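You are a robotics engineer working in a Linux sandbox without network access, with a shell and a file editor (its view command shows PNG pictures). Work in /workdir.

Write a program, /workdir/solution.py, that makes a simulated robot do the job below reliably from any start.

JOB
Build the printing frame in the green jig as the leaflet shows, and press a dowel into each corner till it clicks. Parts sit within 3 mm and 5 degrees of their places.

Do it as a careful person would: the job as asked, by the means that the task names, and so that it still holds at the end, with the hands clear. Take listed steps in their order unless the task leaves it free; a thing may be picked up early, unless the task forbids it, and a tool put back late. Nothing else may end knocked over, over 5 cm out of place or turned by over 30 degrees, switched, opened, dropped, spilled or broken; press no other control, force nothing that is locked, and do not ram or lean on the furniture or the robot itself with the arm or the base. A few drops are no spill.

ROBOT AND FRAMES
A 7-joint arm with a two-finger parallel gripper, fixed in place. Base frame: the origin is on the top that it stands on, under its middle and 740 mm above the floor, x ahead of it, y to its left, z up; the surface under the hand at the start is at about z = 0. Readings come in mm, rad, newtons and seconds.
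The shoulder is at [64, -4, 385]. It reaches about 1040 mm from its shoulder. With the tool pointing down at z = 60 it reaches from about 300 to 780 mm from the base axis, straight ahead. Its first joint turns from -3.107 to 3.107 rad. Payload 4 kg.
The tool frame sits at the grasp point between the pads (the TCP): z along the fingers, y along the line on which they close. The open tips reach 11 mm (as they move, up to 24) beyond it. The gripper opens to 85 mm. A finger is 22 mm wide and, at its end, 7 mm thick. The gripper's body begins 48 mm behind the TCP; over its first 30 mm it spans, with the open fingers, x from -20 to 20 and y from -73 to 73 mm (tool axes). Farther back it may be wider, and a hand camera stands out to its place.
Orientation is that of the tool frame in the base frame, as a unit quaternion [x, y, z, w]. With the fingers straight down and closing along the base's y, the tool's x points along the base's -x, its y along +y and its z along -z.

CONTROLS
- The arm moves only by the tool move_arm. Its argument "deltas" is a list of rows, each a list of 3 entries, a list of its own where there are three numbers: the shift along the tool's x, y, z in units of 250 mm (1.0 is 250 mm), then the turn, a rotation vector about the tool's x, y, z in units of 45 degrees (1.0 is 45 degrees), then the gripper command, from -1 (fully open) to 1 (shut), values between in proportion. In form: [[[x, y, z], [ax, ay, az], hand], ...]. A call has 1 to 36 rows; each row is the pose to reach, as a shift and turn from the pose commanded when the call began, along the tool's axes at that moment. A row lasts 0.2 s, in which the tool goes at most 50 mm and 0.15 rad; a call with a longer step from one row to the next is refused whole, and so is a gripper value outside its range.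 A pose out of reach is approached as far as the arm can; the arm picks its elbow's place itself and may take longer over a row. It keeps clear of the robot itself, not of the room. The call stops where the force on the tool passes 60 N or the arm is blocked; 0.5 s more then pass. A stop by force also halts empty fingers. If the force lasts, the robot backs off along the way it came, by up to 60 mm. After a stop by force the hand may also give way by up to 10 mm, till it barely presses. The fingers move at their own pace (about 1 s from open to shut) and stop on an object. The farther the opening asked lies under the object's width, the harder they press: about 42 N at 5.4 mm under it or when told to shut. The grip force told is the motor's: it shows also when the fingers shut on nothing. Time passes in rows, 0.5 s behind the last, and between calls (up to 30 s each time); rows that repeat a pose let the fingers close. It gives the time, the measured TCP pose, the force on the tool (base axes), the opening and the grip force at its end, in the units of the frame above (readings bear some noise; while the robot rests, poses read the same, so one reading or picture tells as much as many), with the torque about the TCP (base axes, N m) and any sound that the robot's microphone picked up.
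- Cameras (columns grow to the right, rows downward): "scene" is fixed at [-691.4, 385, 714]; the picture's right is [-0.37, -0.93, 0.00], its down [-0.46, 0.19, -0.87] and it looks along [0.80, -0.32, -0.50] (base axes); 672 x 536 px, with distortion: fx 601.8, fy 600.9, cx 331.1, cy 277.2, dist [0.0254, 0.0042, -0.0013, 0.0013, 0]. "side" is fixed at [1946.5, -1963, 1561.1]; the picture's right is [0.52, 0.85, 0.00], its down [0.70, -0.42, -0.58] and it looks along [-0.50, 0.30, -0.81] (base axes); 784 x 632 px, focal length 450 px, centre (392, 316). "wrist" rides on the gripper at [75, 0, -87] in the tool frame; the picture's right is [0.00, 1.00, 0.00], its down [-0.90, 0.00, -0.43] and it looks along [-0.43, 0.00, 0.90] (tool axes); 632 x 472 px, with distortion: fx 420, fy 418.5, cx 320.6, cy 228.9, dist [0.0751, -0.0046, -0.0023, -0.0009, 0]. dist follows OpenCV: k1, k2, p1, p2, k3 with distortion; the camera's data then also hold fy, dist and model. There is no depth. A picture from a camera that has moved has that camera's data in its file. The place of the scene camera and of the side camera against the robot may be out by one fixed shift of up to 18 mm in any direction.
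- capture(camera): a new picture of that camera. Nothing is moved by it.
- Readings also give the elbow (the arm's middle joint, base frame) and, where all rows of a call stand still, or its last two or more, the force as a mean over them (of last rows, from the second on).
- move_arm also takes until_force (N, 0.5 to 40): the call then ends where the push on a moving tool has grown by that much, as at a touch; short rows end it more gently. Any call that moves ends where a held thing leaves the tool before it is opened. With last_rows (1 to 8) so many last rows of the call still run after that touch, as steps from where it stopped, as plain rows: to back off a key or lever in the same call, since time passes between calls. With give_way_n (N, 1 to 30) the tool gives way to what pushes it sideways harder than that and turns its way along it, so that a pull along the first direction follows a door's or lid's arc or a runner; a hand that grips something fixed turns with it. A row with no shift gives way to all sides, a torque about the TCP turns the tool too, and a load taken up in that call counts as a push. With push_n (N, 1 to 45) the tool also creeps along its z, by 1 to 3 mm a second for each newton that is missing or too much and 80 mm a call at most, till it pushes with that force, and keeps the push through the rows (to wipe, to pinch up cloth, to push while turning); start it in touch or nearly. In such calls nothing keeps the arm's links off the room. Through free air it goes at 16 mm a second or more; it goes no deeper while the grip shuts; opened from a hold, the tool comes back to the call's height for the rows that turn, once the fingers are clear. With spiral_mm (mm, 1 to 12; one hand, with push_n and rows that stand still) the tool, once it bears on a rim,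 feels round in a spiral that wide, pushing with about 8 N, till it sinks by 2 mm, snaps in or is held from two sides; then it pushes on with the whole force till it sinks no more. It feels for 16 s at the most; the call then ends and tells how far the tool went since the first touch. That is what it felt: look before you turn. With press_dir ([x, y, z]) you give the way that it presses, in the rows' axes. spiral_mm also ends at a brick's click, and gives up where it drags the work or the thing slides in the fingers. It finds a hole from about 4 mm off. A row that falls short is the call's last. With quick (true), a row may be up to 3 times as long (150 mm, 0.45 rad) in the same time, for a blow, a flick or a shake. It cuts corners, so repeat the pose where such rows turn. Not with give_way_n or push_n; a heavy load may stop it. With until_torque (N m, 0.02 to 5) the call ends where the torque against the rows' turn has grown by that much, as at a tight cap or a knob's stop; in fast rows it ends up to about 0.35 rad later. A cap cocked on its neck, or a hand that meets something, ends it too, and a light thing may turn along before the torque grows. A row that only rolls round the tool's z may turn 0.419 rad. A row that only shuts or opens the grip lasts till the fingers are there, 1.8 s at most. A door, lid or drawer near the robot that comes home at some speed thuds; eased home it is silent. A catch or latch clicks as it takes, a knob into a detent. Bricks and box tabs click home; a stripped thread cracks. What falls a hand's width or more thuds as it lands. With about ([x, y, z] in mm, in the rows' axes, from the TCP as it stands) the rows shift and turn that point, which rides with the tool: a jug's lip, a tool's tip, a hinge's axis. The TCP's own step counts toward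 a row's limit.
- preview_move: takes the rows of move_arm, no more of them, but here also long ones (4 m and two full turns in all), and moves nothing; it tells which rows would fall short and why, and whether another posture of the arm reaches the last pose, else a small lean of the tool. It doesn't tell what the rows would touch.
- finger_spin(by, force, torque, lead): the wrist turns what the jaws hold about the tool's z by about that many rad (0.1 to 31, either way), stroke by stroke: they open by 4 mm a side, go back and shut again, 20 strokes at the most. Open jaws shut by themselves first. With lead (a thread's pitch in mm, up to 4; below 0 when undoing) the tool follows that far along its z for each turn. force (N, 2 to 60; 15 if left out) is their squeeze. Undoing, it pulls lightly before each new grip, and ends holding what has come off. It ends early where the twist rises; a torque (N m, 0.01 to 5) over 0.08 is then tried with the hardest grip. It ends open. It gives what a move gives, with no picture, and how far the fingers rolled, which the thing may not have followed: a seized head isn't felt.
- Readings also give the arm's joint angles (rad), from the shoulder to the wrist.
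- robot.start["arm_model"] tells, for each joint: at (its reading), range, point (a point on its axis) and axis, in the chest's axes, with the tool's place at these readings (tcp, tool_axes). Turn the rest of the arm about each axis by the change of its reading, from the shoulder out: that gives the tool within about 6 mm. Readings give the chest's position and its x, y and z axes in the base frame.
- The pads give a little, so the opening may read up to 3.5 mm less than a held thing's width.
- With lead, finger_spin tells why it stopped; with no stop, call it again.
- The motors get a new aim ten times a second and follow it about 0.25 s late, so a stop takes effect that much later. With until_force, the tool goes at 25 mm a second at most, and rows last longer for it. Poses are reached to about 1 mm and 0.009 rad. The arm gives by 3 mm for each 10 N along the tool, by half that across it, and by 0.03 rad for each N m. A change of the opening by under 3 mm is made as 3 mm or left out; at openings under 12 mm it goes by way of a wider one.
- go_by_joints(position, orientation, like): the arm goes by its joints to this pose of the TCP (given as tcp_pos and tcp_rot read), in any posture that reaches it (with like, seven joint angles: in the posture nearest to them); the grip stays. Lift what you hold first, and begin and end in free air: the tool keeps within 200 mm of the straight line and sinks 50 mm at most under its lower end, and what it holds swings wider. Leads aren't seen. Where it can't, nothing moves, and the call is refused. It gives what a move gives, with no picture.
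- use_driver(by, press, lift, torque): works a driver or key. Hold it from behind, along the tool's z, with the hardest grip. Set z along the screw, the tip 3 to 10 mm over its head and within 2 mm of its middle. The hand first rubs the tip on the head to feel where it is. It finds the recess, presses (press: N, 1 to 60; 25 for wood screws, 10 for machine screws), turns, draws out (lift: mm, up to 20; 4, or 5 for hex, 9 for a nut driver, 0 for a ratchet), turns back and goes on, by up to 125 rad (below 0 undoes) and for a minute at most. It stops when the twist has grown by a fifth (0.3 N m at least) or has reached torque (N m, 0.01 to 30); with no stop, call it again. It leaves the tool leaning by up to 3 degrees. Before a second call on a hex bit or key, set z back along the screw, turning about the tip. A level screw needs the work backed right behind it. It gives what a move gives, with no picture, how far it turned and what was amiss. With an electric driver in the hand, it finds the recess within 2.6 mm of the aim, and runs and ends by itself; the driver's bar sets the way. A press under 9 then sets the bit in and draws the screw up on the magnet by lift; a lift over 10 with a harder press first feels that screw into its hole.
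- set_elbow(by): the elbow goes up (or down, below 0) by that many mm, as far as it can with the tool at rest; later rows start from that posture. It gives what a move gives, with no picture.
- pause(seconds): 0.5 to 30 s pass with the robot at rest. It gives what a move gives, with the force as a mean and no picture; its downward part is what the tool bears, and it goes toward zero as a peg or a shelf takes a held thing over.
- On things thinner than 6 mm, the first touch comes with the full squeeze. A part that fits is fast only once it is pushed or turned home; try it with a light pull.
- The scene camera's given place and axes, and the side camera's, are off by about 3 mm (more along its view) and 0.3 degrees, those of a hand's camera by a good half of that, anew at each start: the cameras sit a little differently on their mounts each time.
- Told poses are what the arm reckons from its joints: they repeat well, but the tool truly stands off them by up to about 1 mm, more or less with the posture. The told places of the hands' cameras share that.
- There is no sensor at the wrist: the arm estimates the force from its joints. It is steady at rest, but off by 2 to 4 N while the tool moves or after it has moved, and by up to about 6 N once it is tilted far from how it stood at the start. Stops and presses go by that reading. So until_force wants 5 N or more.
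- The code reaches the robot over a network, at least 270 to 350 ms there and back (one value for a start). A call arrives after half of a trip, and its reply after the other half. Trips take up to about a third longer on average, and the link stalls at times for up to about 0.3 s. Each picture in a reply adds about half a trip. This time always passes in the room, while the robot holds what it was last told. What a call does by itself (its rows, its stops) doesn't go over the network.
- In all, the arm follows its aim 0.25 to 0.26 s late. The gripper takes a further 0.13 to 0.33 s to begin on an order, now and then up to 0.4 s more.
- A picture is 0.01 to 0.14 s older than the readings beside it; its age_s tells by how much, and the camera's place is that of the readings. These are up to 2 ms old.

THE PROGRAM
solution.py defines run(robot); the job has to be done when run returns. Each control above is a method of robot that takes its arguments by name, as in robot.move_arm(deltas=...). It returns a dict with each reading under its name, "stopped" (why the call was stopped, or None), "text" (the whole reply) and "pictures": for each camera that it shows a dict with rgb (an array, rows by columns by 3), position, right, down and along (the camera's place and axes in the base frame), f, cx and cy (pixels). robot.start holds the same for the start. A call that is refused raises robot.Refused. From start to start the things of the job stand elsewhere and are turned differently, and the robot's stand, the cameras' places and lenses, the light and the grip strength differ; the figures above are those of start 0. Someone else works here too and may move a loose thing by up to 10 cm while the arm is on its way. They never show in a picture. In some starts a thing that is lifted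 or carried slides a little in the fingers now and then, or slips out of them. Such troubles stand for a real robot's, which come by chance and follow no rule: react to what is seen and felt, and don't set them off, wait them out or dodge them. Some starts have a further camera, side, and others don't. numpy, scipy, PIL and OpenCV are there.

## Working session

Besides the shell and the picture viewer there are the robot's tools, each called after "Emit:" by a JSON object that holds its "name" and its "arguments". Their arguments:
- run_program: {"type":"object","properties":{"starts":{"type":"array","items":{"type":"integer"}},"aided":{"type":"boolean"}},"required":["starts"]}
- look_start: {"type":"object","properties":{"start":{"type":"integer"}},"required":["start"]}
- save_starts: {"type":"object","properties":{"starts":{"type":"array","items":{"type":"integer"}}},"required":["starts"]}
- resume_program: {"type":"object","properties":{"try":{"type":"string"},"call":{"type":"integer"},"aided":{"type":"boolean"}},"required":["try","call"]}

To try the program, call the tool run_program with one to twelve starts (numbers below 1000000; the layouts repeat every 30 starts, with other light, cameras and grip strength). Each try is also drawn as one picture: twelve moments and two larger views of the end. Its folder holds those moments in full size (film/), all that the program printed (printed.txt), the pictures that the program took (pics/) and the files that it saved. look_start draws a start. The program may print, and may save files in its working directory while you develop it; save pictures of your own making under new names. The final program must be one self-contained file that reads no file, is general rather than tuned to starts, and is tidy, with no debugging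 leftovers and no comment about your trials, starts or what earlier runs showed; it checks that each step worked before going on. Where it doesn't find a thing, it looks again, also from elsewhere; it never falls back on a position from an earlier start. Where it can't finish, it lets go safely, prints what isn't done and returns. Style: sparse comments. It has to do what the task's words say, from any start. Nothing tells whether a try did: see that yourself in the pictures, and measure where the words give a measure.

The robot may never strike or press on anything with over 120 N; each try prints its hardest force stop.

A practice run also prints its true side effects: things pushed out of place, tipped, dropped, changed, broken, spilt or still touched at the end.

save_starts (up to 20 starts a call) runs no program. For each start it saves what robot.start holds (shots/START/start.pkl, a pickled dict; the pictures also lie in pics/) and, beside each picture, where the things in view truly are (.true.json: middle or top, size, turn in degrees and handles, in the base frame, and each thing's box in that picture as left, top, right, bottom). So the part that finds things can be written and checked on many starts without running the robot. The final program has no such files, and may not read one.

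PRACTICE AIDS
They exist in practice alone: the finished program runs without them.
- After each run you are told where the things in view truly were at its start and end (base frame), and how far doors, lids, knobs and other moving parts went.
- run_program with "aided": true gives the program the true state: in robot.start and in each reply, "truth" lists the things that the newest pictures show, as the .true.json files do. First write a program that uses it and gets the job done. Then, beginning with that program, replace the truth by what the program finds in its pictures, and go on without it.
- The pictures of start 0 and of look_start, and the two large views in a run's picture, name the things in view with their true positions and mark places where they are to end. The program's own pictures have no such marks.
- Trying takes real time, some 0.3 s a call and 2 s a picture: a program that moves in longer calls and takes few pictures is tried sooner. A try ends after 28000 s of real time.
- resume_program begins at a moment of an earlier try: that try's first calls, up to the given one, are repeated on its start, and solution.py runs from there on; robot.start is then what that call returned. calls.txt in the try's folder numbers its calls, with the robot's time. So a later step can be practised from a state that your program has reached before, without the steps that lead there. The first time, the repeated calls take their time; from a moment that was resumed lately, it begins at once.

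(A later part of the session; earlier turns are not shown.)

View /workdir/v/scene0.png

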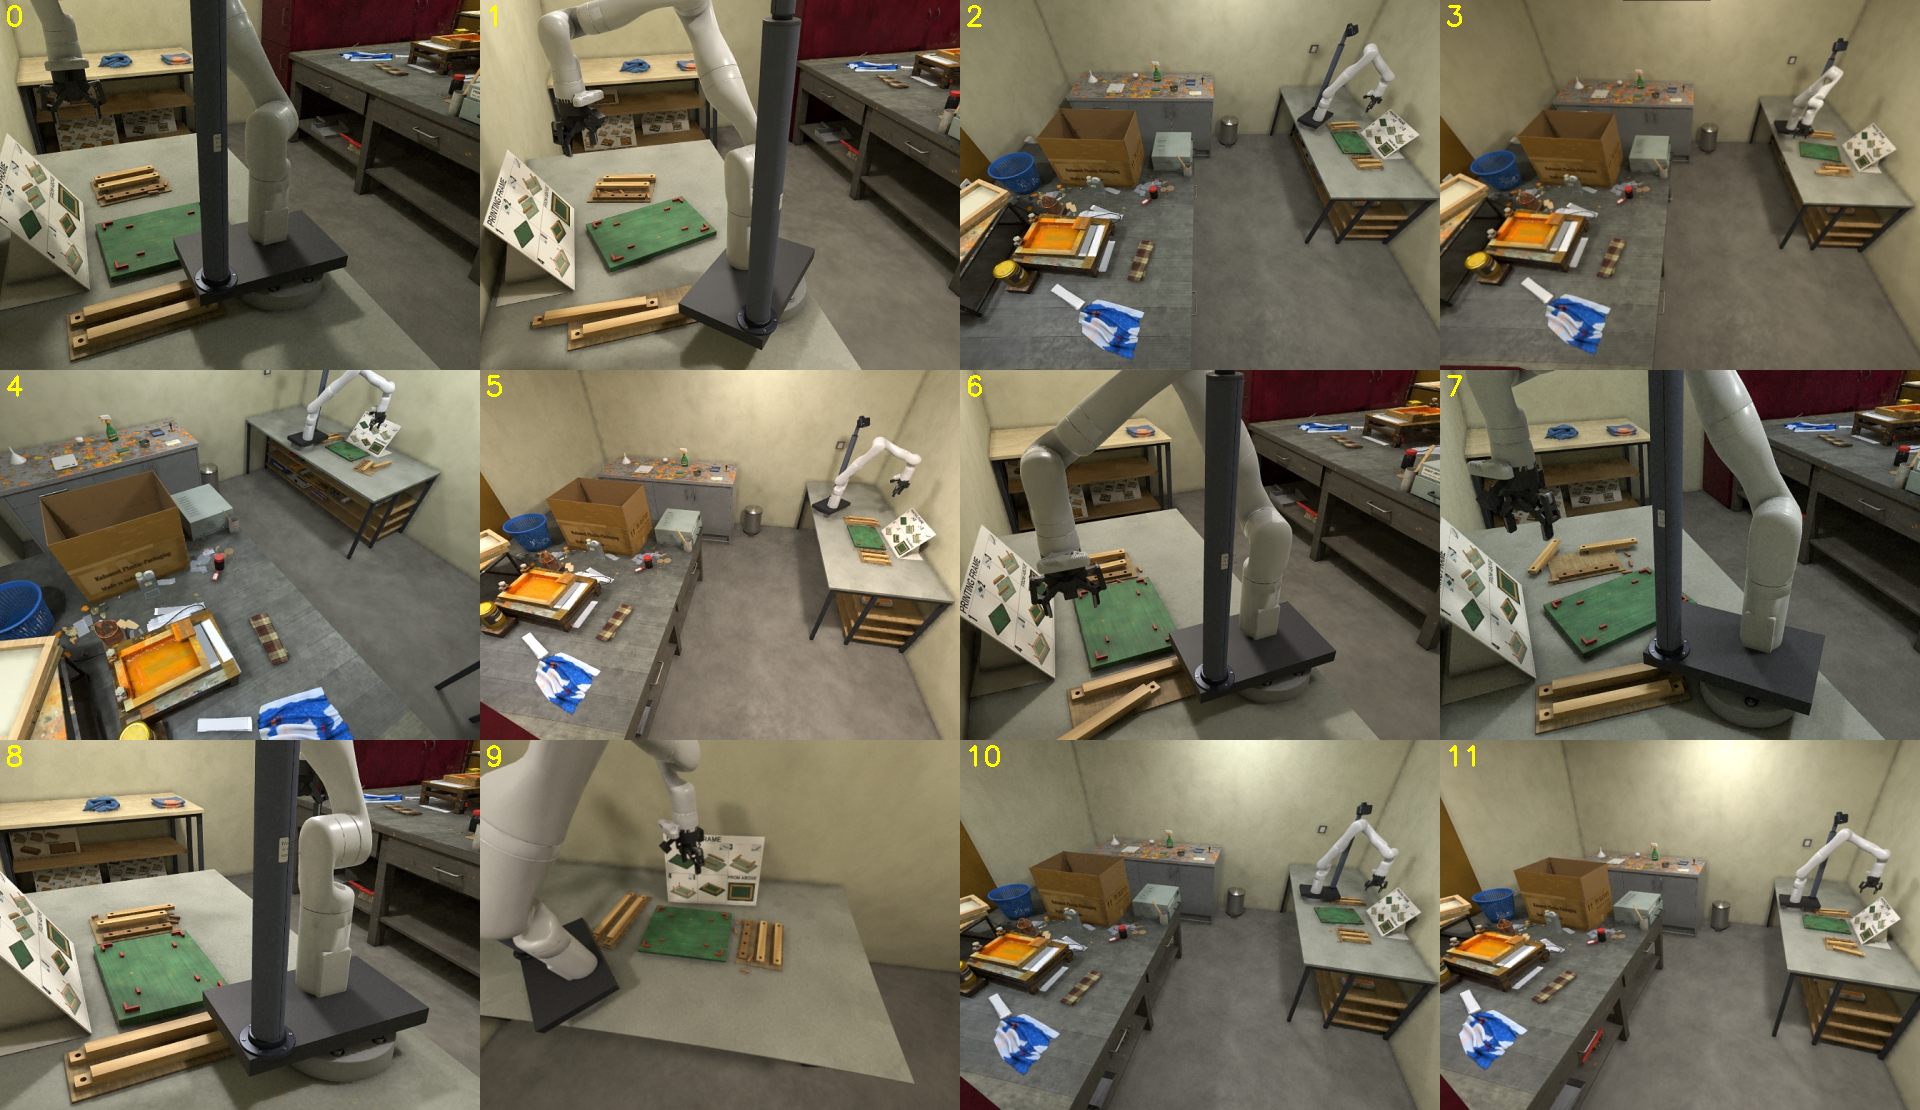

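View /workdir/v/wrist0.png

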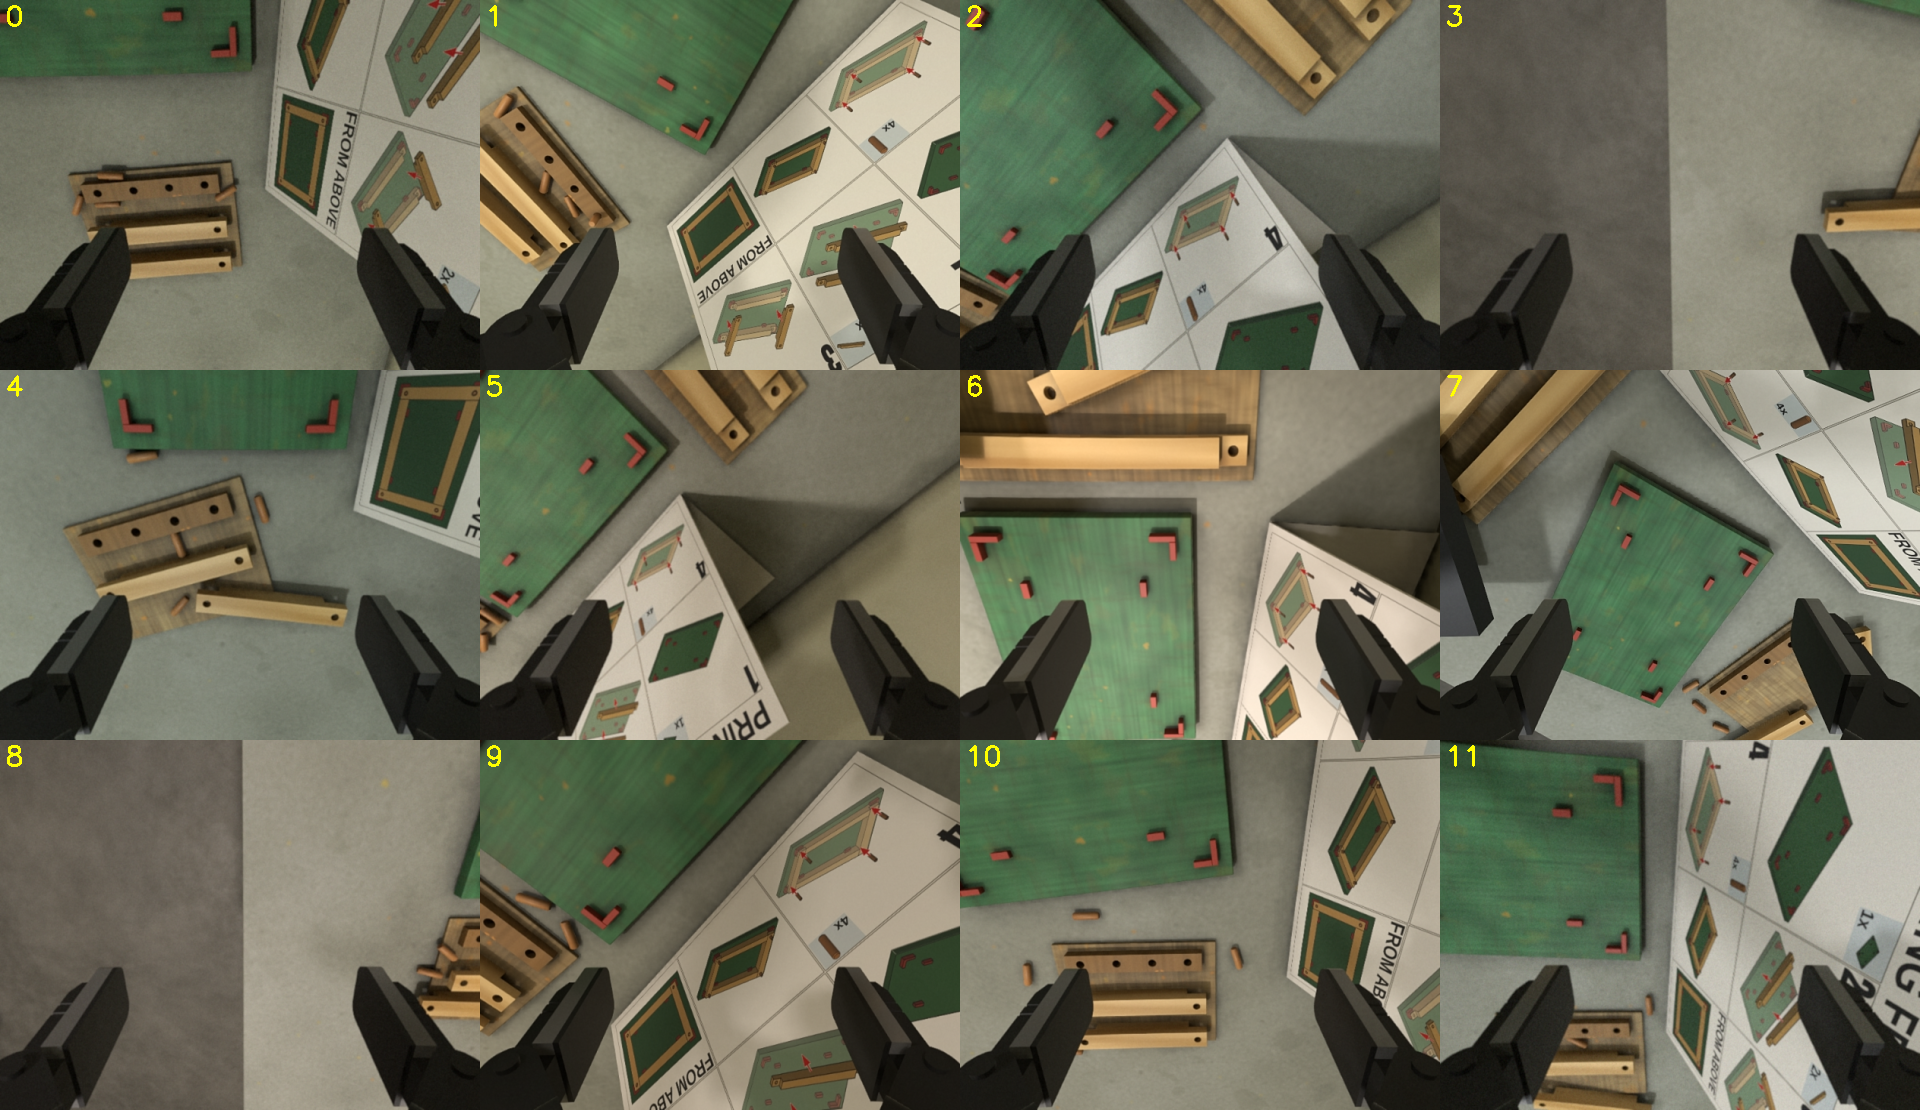

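View /workdir/v/wrist1.png

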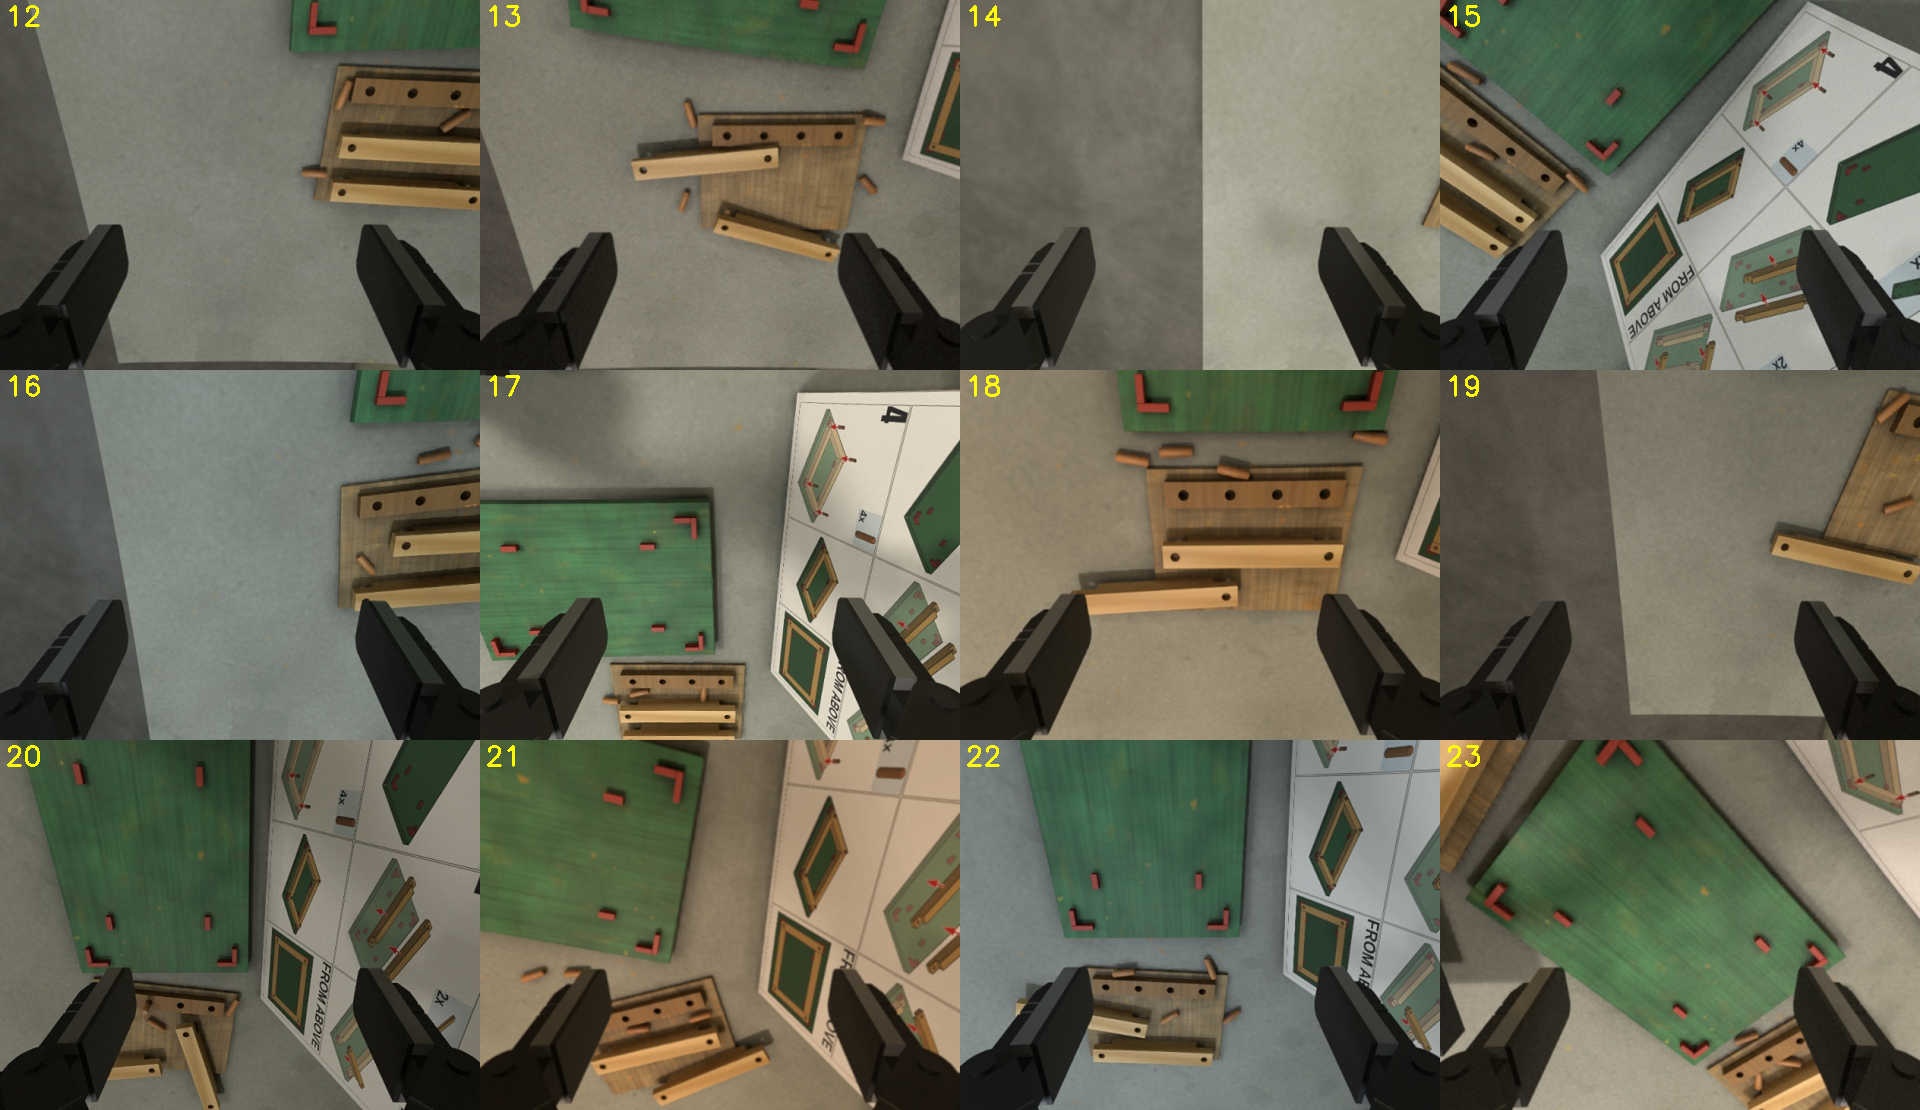

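Emit:
{"name": "look_start", "arguments": {"start": 9}}

```text
clock: 0.0
tcp_pos: [539.1, 69.4, 250.2]
tcp_rot: [0.0, 1.0, 0.0, 0.0]
wrist_force: [0.0, 0.0, 0.0]
moment: [0.0, 0.0, 0.0]
width: 85.1
grasp_force: 0.1
joint angles: [-0.4, 0.773, -0.941, 1.59, 0.674, 1.133, 2.436]
elbow: [324.0, -120.0, 690.1]
chest position: [-0.1, 0.0, 384.8]
chest axes: [[1.0, 0.0, 0.0], [0.0, 1.0, 0.0], [0.0, 0.0, 1.0]]
pictures: runs/003_start9/pics/000_scene.png, runs/003_start9/pics/000_wrist.png, runs/003_start9/pics/000_side.png
```

```bash
cd /workdir; python3 -c "
import cv2,numpy as np
for g in [1,2]:
    pass
ims=[cv2.resize(cv2.imread(f'shots/{s}/pics/000_scene.png'),(900,718),interpolation=cv2.INTER_CUBIC) for s in [12,16,17,18]]
cv2.imwrite('v/a.png',np.vstack([np.hstack(ims[:2]),np.hstack(ims[2:])]))
"
```

```text
(no output)
```

View /workdir/v/a.png

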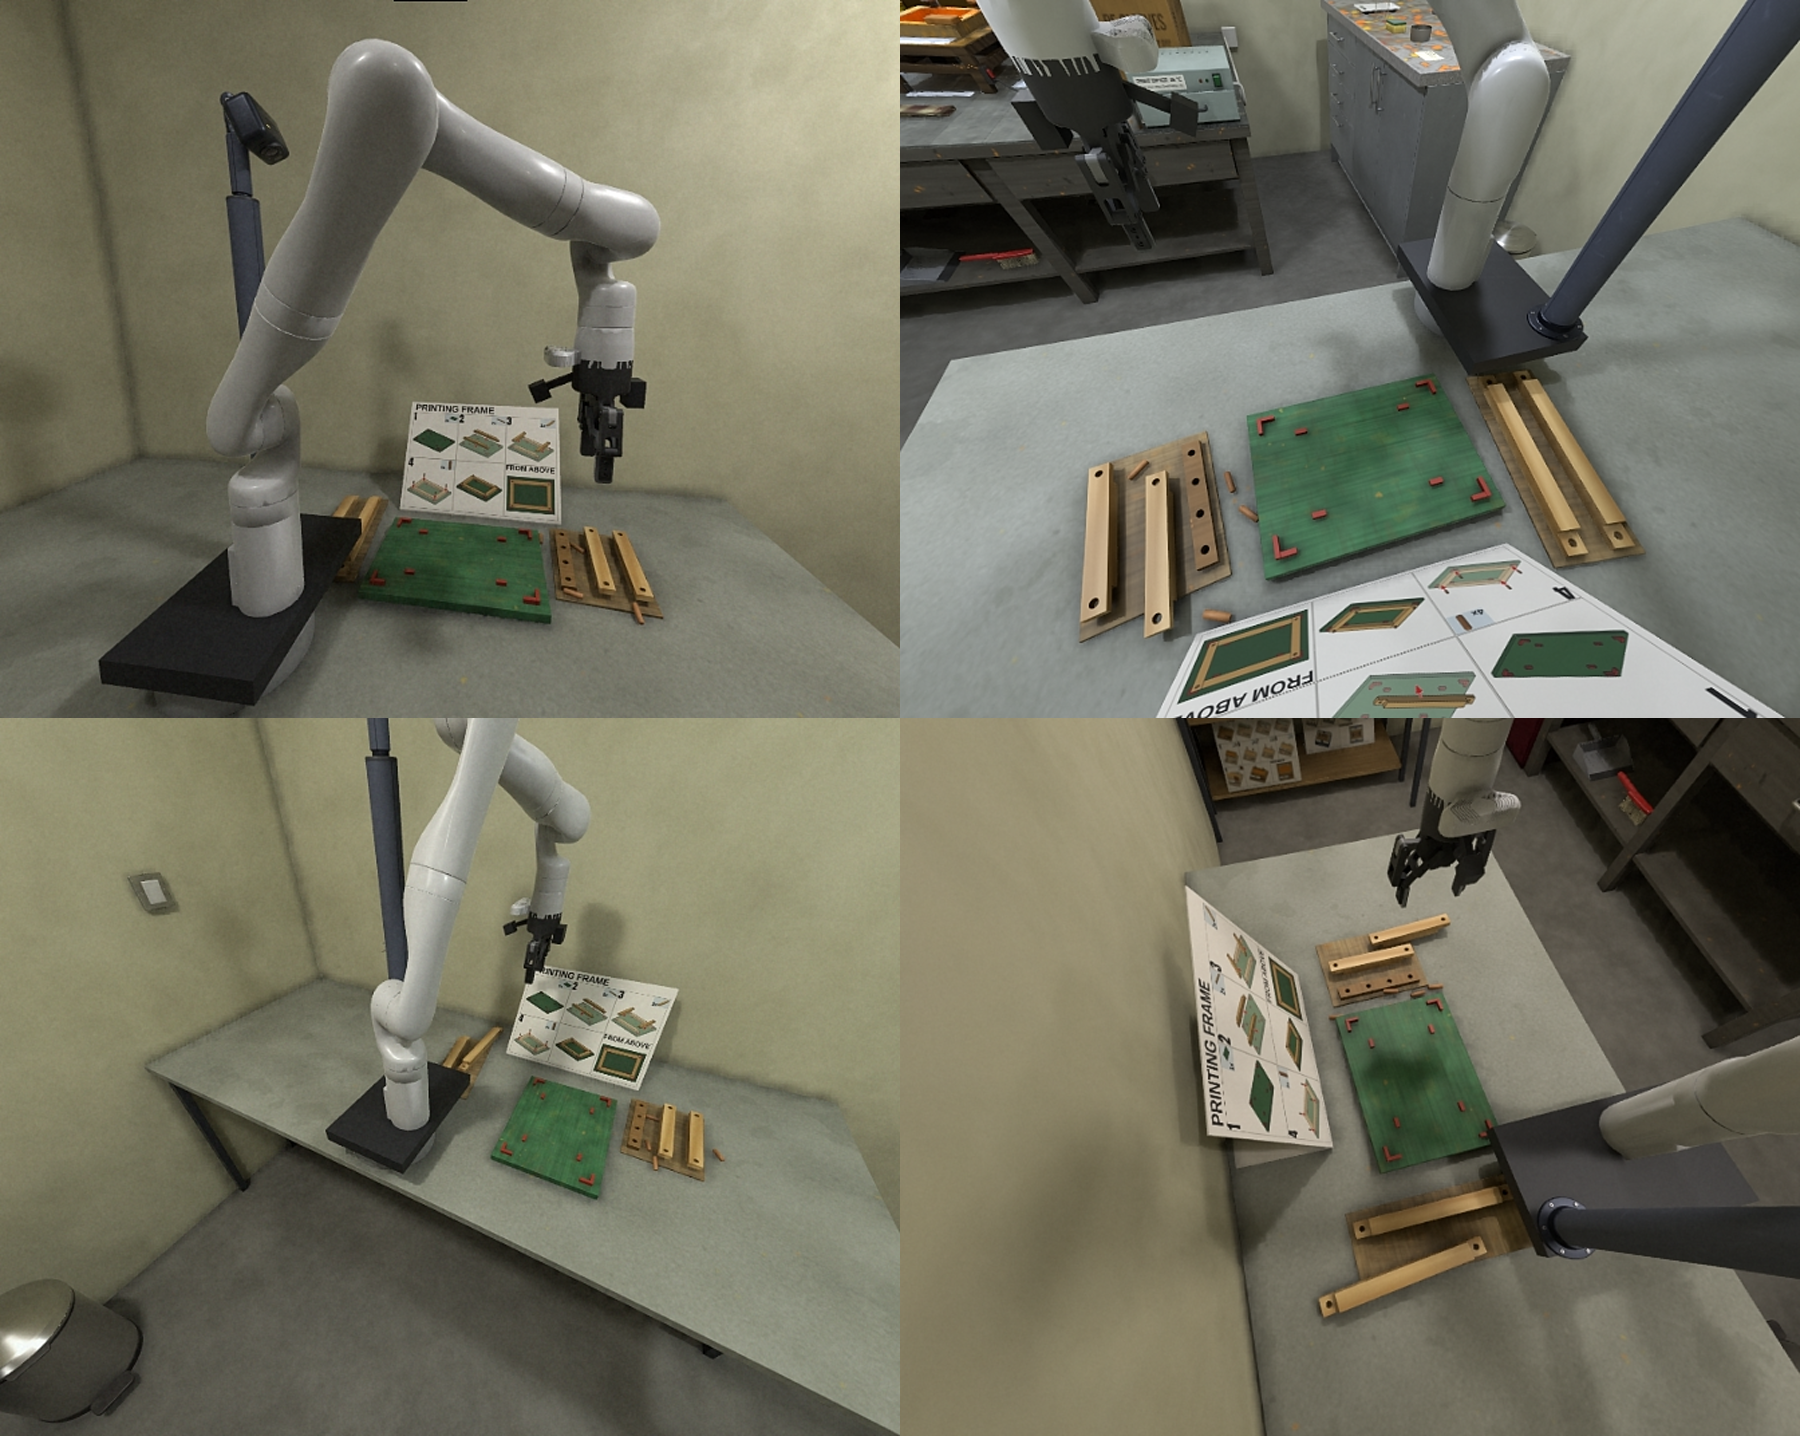

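```bash
cd /workdir; cat > solution.py <<'EOF'
import numpy as np, time, pickle
from scipy.spatial.transform import Rotation as Rot

def unit(v):
    v=np.asarray(v,float); return v/np.linalg.norm(v)
def down(yaw,tilt=0):
    # tool x points along heading yaw
    x=np.array([np.cos(yaw),np.sin(yaw),0]); z=np.array([0,0,-1.]); y=np.cross(z,x)
    return np.column_stack([x,y,z])@Rot.from_rotvec([0,tilt,0]).as_matrix()

class A:
    def __init__(s,robot):
        s.r=robot; s.last=robot.start; s.p=np.array(s.last['tcp_pos'],float); s.R=Rot.from_quat(s.last['tcp_rot']).as_matrix(); s.g=-1
    def go(s,p,R,**kw):
        p=np.array(p,float)
        d=s.R.T@(p-s.p); w=Rot.from_matrix(s.R.T@R).as_rotvec()
        n=int(max(1,np.ceil(np.linalg.norm(d)/40),np.ceil(np.linalg.norm(w)/0.13)))
        rows=[[list(d*(i/n)/250),list(w*(i/n)/(np.pi/4)),s.g] for i in range(1,n+1)]
        t=time.time()
        s.last=s.r.move_arm(deltas=rows,**kw)
        print('go',p,'->',s.last['tcp_pos'],np.degrees(Rot.from_matrix(R.T@Rot.from_quat(s.last['tcp_rot']).as_matrix()).as_rotvec()).round(2),s.last['stopped'],list(s.last['pictures']),s.last['joint angles'],round(time.time()-t,2))
        s.p,s.R=p,R
    def shot(s):
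        t=time.time()
        r=s.r.capture(camera='wrist'); print('cap',round(time.time()-t,2),list(r.keys())); return r

def run(robot):
    a=A(robot)
    print(robot.start.get('truth'))
    a.go([331,300,330],down(np.pi))
    print(a.last['text'])
    a.go([331,330,300],down(-np.pi/2,-0.3))
    r=a.shot(); print(r['text'])
    a.go([260,380,220],down(-np.pi/2,-0.3)); a.shot()
    a.go([400,380,220],down(-np.pi/2,-0.3)); a.shot()
    a.go([400,250,300],down(-np.pi/2,0)); a.shot()
    a.go([400,250,300],down(np.pi,0.43)); a.shot()
    a.go([560,250,150],down(np.pi,0.0)); a.shot()
    a.go([520,200,80],down(np.pi,0.0)); a.shot()
    a.go([330,330,120],down(np.pi,0.0)); a.shot()
    print(robot.preview_move(deltas=[[[0,0,-0.5],[0,0,0],-1],[[2,0,-0.5],[0,0,0],-1],[[-4,0,-0.5],[0,0,0],-1]]))
EOF
```

```text
(no output)
```

Emit:
{"name": "run_program", "arguments": {"starts": [0], "aided": true}}

```text
start 0: the program ran to its end; ended at 24 s after 18 calls; force stops 0; side effects: none; picture: runs/004_start0/film.png
truly, at the start (base frame, mm): frame jig middle [258.0, 201.0, 16.0], turned -88.0 degrees; long frame bar middle [-39.0, 315.0, 18.0], turned 91.0 degrees; short frame bar middle [596.0, 247.0, 18.0], turned 95.0 degrees; long frame bar middle [27.0, 316.0, 18.0], turned 91.0 degrees; short frame bar middle [658.0, 253.0, 18.0], turned 95.0 degrees; beech dowel middle [513.0, 187.0, 11.0], turned 178.0 degrees; beech dowel middle [540.0, 345.0, 11.0], turned 34.0 degrees; beech dowel middle [559.0, 133.0, 11.0], turned 63.0 degrees; beech dowel middle [557.0, 174.0, 11.0], turned 1.0 degrees; frame leaflet middle [331.0, 508.0, 133.0], turned -2.0 degrees; dowel board middle [595.0, 247.0, 9.0], turned 5.0 degrees
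truly, at the end (base frame, mm): frame jig middle [258.0, 201.0, 16.0], turned -88.0 degrees; long frame bar middle [-39.0, 315.0, 18.0], turned 91.0 degrees; short frame bar middle [596.0, 247.0, 18.0], turned 95.0 degrees; long frame bar middle [27.0, 316.0, 18.0], turned 91.0 degrees; short frame bar middle [658.0, 253.0, 18.0], turned 95.0 degrees; beech dowel middle [513.0, 187.0, 11.0], turned 178.0 degrees; beech dowel middle [540.0, 345.0, 11.0], turned 34.0 degrees; beech dowel middle [559.0, 133.0, 11.0], turned 63.0 degrees; frame leaflet middle [331.0, 508.0, 133.0], turned -2.0 degrees; dowel board middle [595.0, 247.0, 9.0], turned 5.0 degrees; long bar board middle [-6.0, 316.0, 3.0], turned 1.0 degrees
 'text', 'taken', 'truth', 'pictures']
go [560. 250. 150.] -> [559.9, 250.6, 149.4] [ 0.11  0.34 -0.11] None [] [-0.049, 1.187, -1.15, 1.377, 1.086, 1.271, 1.974] 1.38
cap 1.09 ['stopped', 'text', 'taken', 'truth', 'pictures']
go [520. 200.  80.] -> [519.6, 200.5, 79.6] [ 0.    0.11 -0.  ] None [] [-0.161, 1.234, -1.082, 1.637, 1.222, 1.089, 1.838] 0.8
cap 0.82 ['stopped', 'text', 'taken', 'truth', 'pictures']
go [330. 330. 120.] -> [329.6, 330.4, 120.1] [ 0.11 -0.   -0.11] None [] [0.225, 1.089, -1.126, 1.899, 1.194, 1.035, 1.236] 1.05
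cap 0.77 ['stopped', 'text', 'taken', 'truth', 'pictures']
{'stopped': None, 'text': 'would fall short: row 3 (row 3: joint 4 at its end (1 is at the shoulder); short by 632.0 mm and 0.0 rad; no clear posture reaches the last pose from here)', 'would fall short': 'row 3 (row 3: joint 4 at its end (1 is at the shoulder); short by 632.0 mm and 0.0 rad; no clear posture reaches the last pose from here)', 'truth': [{'name': 'frame jig', 'centre': [258.0, 201.0, 16.0], 'size': [350.0, 250.0, 31.0], 'yaw': -88.0, 'tilt': 0, 'foot_top_z': [0.0, 31.0]}, {'name': 'long frame bar', 'centre': [-39.0, 315.0, 18.0], 'size': [300.0, 28.0, 24.0], 'yaw': 91.0, 'tilt': 0, 'foot_top_z': [6.0, 30.0]}, {'name': 'short frame bar', 'centre': [596.0, 247.0, 18.0], 'size': [200.0, 28.0, 24.0], 'yaw': 95.0, 'tilt': 0, 'foot_top_z': [6.0, 30.0]}, {'name': 'long frame bar', 'centre': [27.0, 316.0, 18.0], 'size': [300.0, 28.0, 24.0], 'yaw': 91.0, 'tilt': 0, 'foot_top_z': [6.0, 30.0]}, {'name': 'short frame bar', 'centre': [658.0, 253.0, 18.0], 'size': [200.0, 28.0, 24.0], 'yaw': 95.0, 'tilt': 0, 'foot_top_z': [6.0, 30.0]}, {'name': 'beech dowel', 'centre': [513.0, 187.0, 11.0], 'size': [10.0, 10.0, 34.0], 'yaw': 178.0, 'tilt': 90, 'foot_top_z': [5.0, 17.0]}, {'name': 'beech dowel', 'centre': [540.0, 345.0, 11.0], 'size': [10.0, 10.0, 34.0], 'yaw': 34.0, 'tilt': 90, 'foot_top_z': [5.0, 17.0]}, {'name': 'beech dowel', 'centre': [559.0, 133.0, 11.0], 'size': [10.0, 10.0, 34.0], 'yaw': 63.0, 'tilt': 90, 'foot_top_z': [5.0, 17.0]}, {'name': 'frame leaflet', 'centre': [331.0, 508.0, 133.0], 'size': [420.0, 193.0, 265.0], 'yaw': -2.0, 'tilt': 0, 'foot_top_z': [0.0, 265.0]}, {'name': 'dowel board', 'centre': [595.0, 247.0, 9.0], 'size': [180.0, 230.0, 18.0], 'yaw': 5.0, 'tilt': 0, 'foot_top_z': [0.0, 18.0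]}, {'name': 'long bar board', 'centre': [-6.0, 316.0, 3.0], 'size': [130.0, 320.0, 6.0], 'yaw': 1.0, 'tilt': 0, 'foot_top_z': [0.0, 6.0]}], 'pictures': {}}
```

```bash
cd /workdir; ls -R runs/004_start0; cut -c1-300 runs/004_start0/printed.txt; cat runs/004_start0/calls.txt | cut -c1-200
```

```text
runs/004_start0:
calls.txt
film
film.png
pics
printed.txt
solution.py

runs/004_start0/film:
00_0s.png
01_0s.png
02_5s.png
03_5s.png
04_12s.png
05_12s.png
06_18s.png
07_18s.png
08_23s.png
09_23s.png
10_24s.png
11_24s.png

runs/004_start0/pics:
000_scene.json
000_scene.png
000_side.json
000_side.png
000_wrist.json
000_wrist.png
003_wrist.json
003_wrist.png
006_wrist.json
006_wrist.png
008_wrist.json
008_wrist.png
011_wrist.json
011_wrist.png
013_wrist.json
013_wrist.png
016_wrist.json
016_wrist.png
018_wrist.json
018_wrist.png
020_wrist.json
020_wrist.png
[{'name': 'frame jig', 'centre': [258.0, 201.0, 16.0], 'size': [350.0, 250.0, 31.0], 'yaw': -88.0, 'tilt': 0, 'foot_top_z': [0.0, 31.0]}, {'name': 'long frame bar', 'centre': [-39.0, 315.0, 18.0], 'size': [300.0, 28.0, 24.0], 'yaw': 91.0, 'tilt': 0, 'foot_top_z': [6.0, 30.0]}, {'name': 'short frame 
go [331. 300. 330.] -> [330.9, 299.6, 329.6] [-0.23 -0.23 -0.  ] None [] [0.677, 0.312, -0.204, 1.752, 0.072, 1.08, 2.236] 0.82
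clock: 1.3
tcp_pos: [330.9, 299.6, 329.6]
tcp_rot: [0.0, 1.0, 0.002, 0.002]
wrist_force: [1.5, -1.3, -2.4]
moment: [0.38, 0.17, -0.03]
width: 85.1
grasp_force: 0.0
joint angles: [0.677, 0.312, -0.204, 1.752, 0.072, 1.08, 2.236]
elbow: [163.0, 76.1, 786.0]
joints allow a turn about the tool's z of: [6.283, -1.92]
chest position: [0.1, -0.0, 384.9]
chest axes: [[1.0, 0.0, 0.0], [0.0, 1.0, 0.0], [0.0, 0.0, 1.0]]
go [331. 330. 300.] -> [331.3, 330.1, 300.1] [-0.08 -0.14  0.01] None [] [-0.176, 0.824, -1.531, 1.934, 0.887, 0.998, 3.063] 2.03
cap 0.84 ['stopped', 'text', 'taken', 'truth', 'pictures']
taken
go [260. 380. 220.] -> [260.2, 380.4, 220.2] [-0.07  0.04  0.09] None [] [0.162, 0.813, -1.257, 2.079, 1.107, 0.738, 2.679] 1.11
cap 0.7 ['stopped', 'text', 'taken', 'truth', 'pictures']
go [400. 380. 220.] -> [400.6, 380.5, 220.1] [-0.22  0.02  0.2 ] None [] [-0.01, 1.065, -1.368, 1.766, 1.115, 1.002, 3.065] 1.07
cap 0.72 ['stopped', 'text', 'taken', 'truth', 'pictures']
go [400. 250. 300.] -> [399.8, 250.2, 300.3] [ 0.   -0.32 -0.16] None [] [-0.134, 1.108, -1.742, 1.728, 1.086, 1.648, 3.061] 1.06
cap 1.07 ['stopped', 'text', 'taken', 'truth', 'pictures']
go [400. 250. 300.] -> [400.1, 250.7, 299.3] [ 0.09 -0.26  0.14] None [] [-0.093, 1.047, -1.361, 1.375, 0.62, 1.648, 1.937] 2.08
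cap 0.79 ['stopped', 'text', 'taken', 'truth', 'pictures']
go [560. 250. 150.] -> [559.9, 250.6, 149.4] [ 0.11  0.34 -0.11] None [] [-0.049, 1.187, -1.15, 1.377, 1.086, 1.271, 1.974] 1.38
cap 1.09 ['stopped', 'text', 'taken', 'truth', 'pictures']
go [520. 200.  80.] -> [519.6, 200.5, 79.6] [ 0.    0.11 -0.  ] None [] [-0.161, 1.234, -1.082, 1.637, 1.222, 1.089, 1.838] 0.8
cap 0.82 ['stopped', 'text', 'taken', 'truth', 'pictures']
go [330. 330. 120.] -> [329.6, 330.4, 120.1] [ 0.11 -0.   -0.11] None [] [0.225, 1.089, -1.126, 1.899, 1.194, 1.035, 1.236] 1.05
cap 0.77 ['stopped', 'text', 'taken', 'truth', 'pictures']
{'stopped': None, 'text': 'would fall short: row 3 (row 3: joint 4 at its end (1 is at the shoulder); short by 632.0 mm and 0.0 rad; no clear posture reaches the last pose from here)', 'would fall short': 'row 3 (row 3: joint 4 at its end (1 is at the shoulder); short by 632.0 mm and 0.0 rad; no cle
1 1.3 s move_arm
2 4.9 s move_arm
3 5.2 s capture
4 6.9 s move_arm
5 7.3 s capture
6 9.2 s move_arm
7 9.7 s capture
8 11.6 s move_arm
9 11.9 s capture
10 15.6 s move_arm
11 15.9 s capture
12 18.2 s move_arm
13 18.5 s capture
14 20.3 s move_arm
15 20.6 s capture
16 23.0 s move_arm
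17 23.4 s capture
18 23.9 s preview_move
```

```bash
cd /workdir; cat > mont.py <<'EOF'
import sys,cv2,numpy as np,os
def mont(files,out='v/a.png',cols=2,w=900,lab=True):
    ims=[]
    for f in files:
        im=cv2.imread(f) if isinstance(f,str) else f
        h=int(round(im.shape[0]*w/im.shape[1]))
        im=cv2.resize(im,(w,h),interpolation=cv2.INTER_CUBIC if w>im.shape[1] else cv2.INTER_AREA)
        if lab and isinstance(f,str): cv2.putText(im,os.path.basename(f)[:-4],(5,18),0,0.6,(0,255,255),1)
        ims.append(im)
    H=max(i.shape[0] for i in ims)
    ims=[np.vstack([i,np.zeros((H-i.shape[0],w,3),np.uint8)]) for i in ims]
    while len(ims)%cols: ims.append(ims[0]*0)
    cv2.imwrite(out,np.vstack([np.hstack(ims[i:i+cols]) for i in range(0,len(ims),cols)]))
if __name__=='__main__':
    mont(sys.argv[4:],sys.argv[1],int(sys.argv[2]),int(sys.argv[3]))
EOF
P=runs/004_start0/pics; python3 mont.py v/a.png 2 900 $P/003_wrist.png $P/006_wrist.png $P/008_wrist.png $P/013_wrist.png;  python3 mont.py v/b.png 2 900 $P/011_wrist.png $P/016_wrist.png $P/018_wrist.png $P/020_wrist.png
```

```text
(no output)
```

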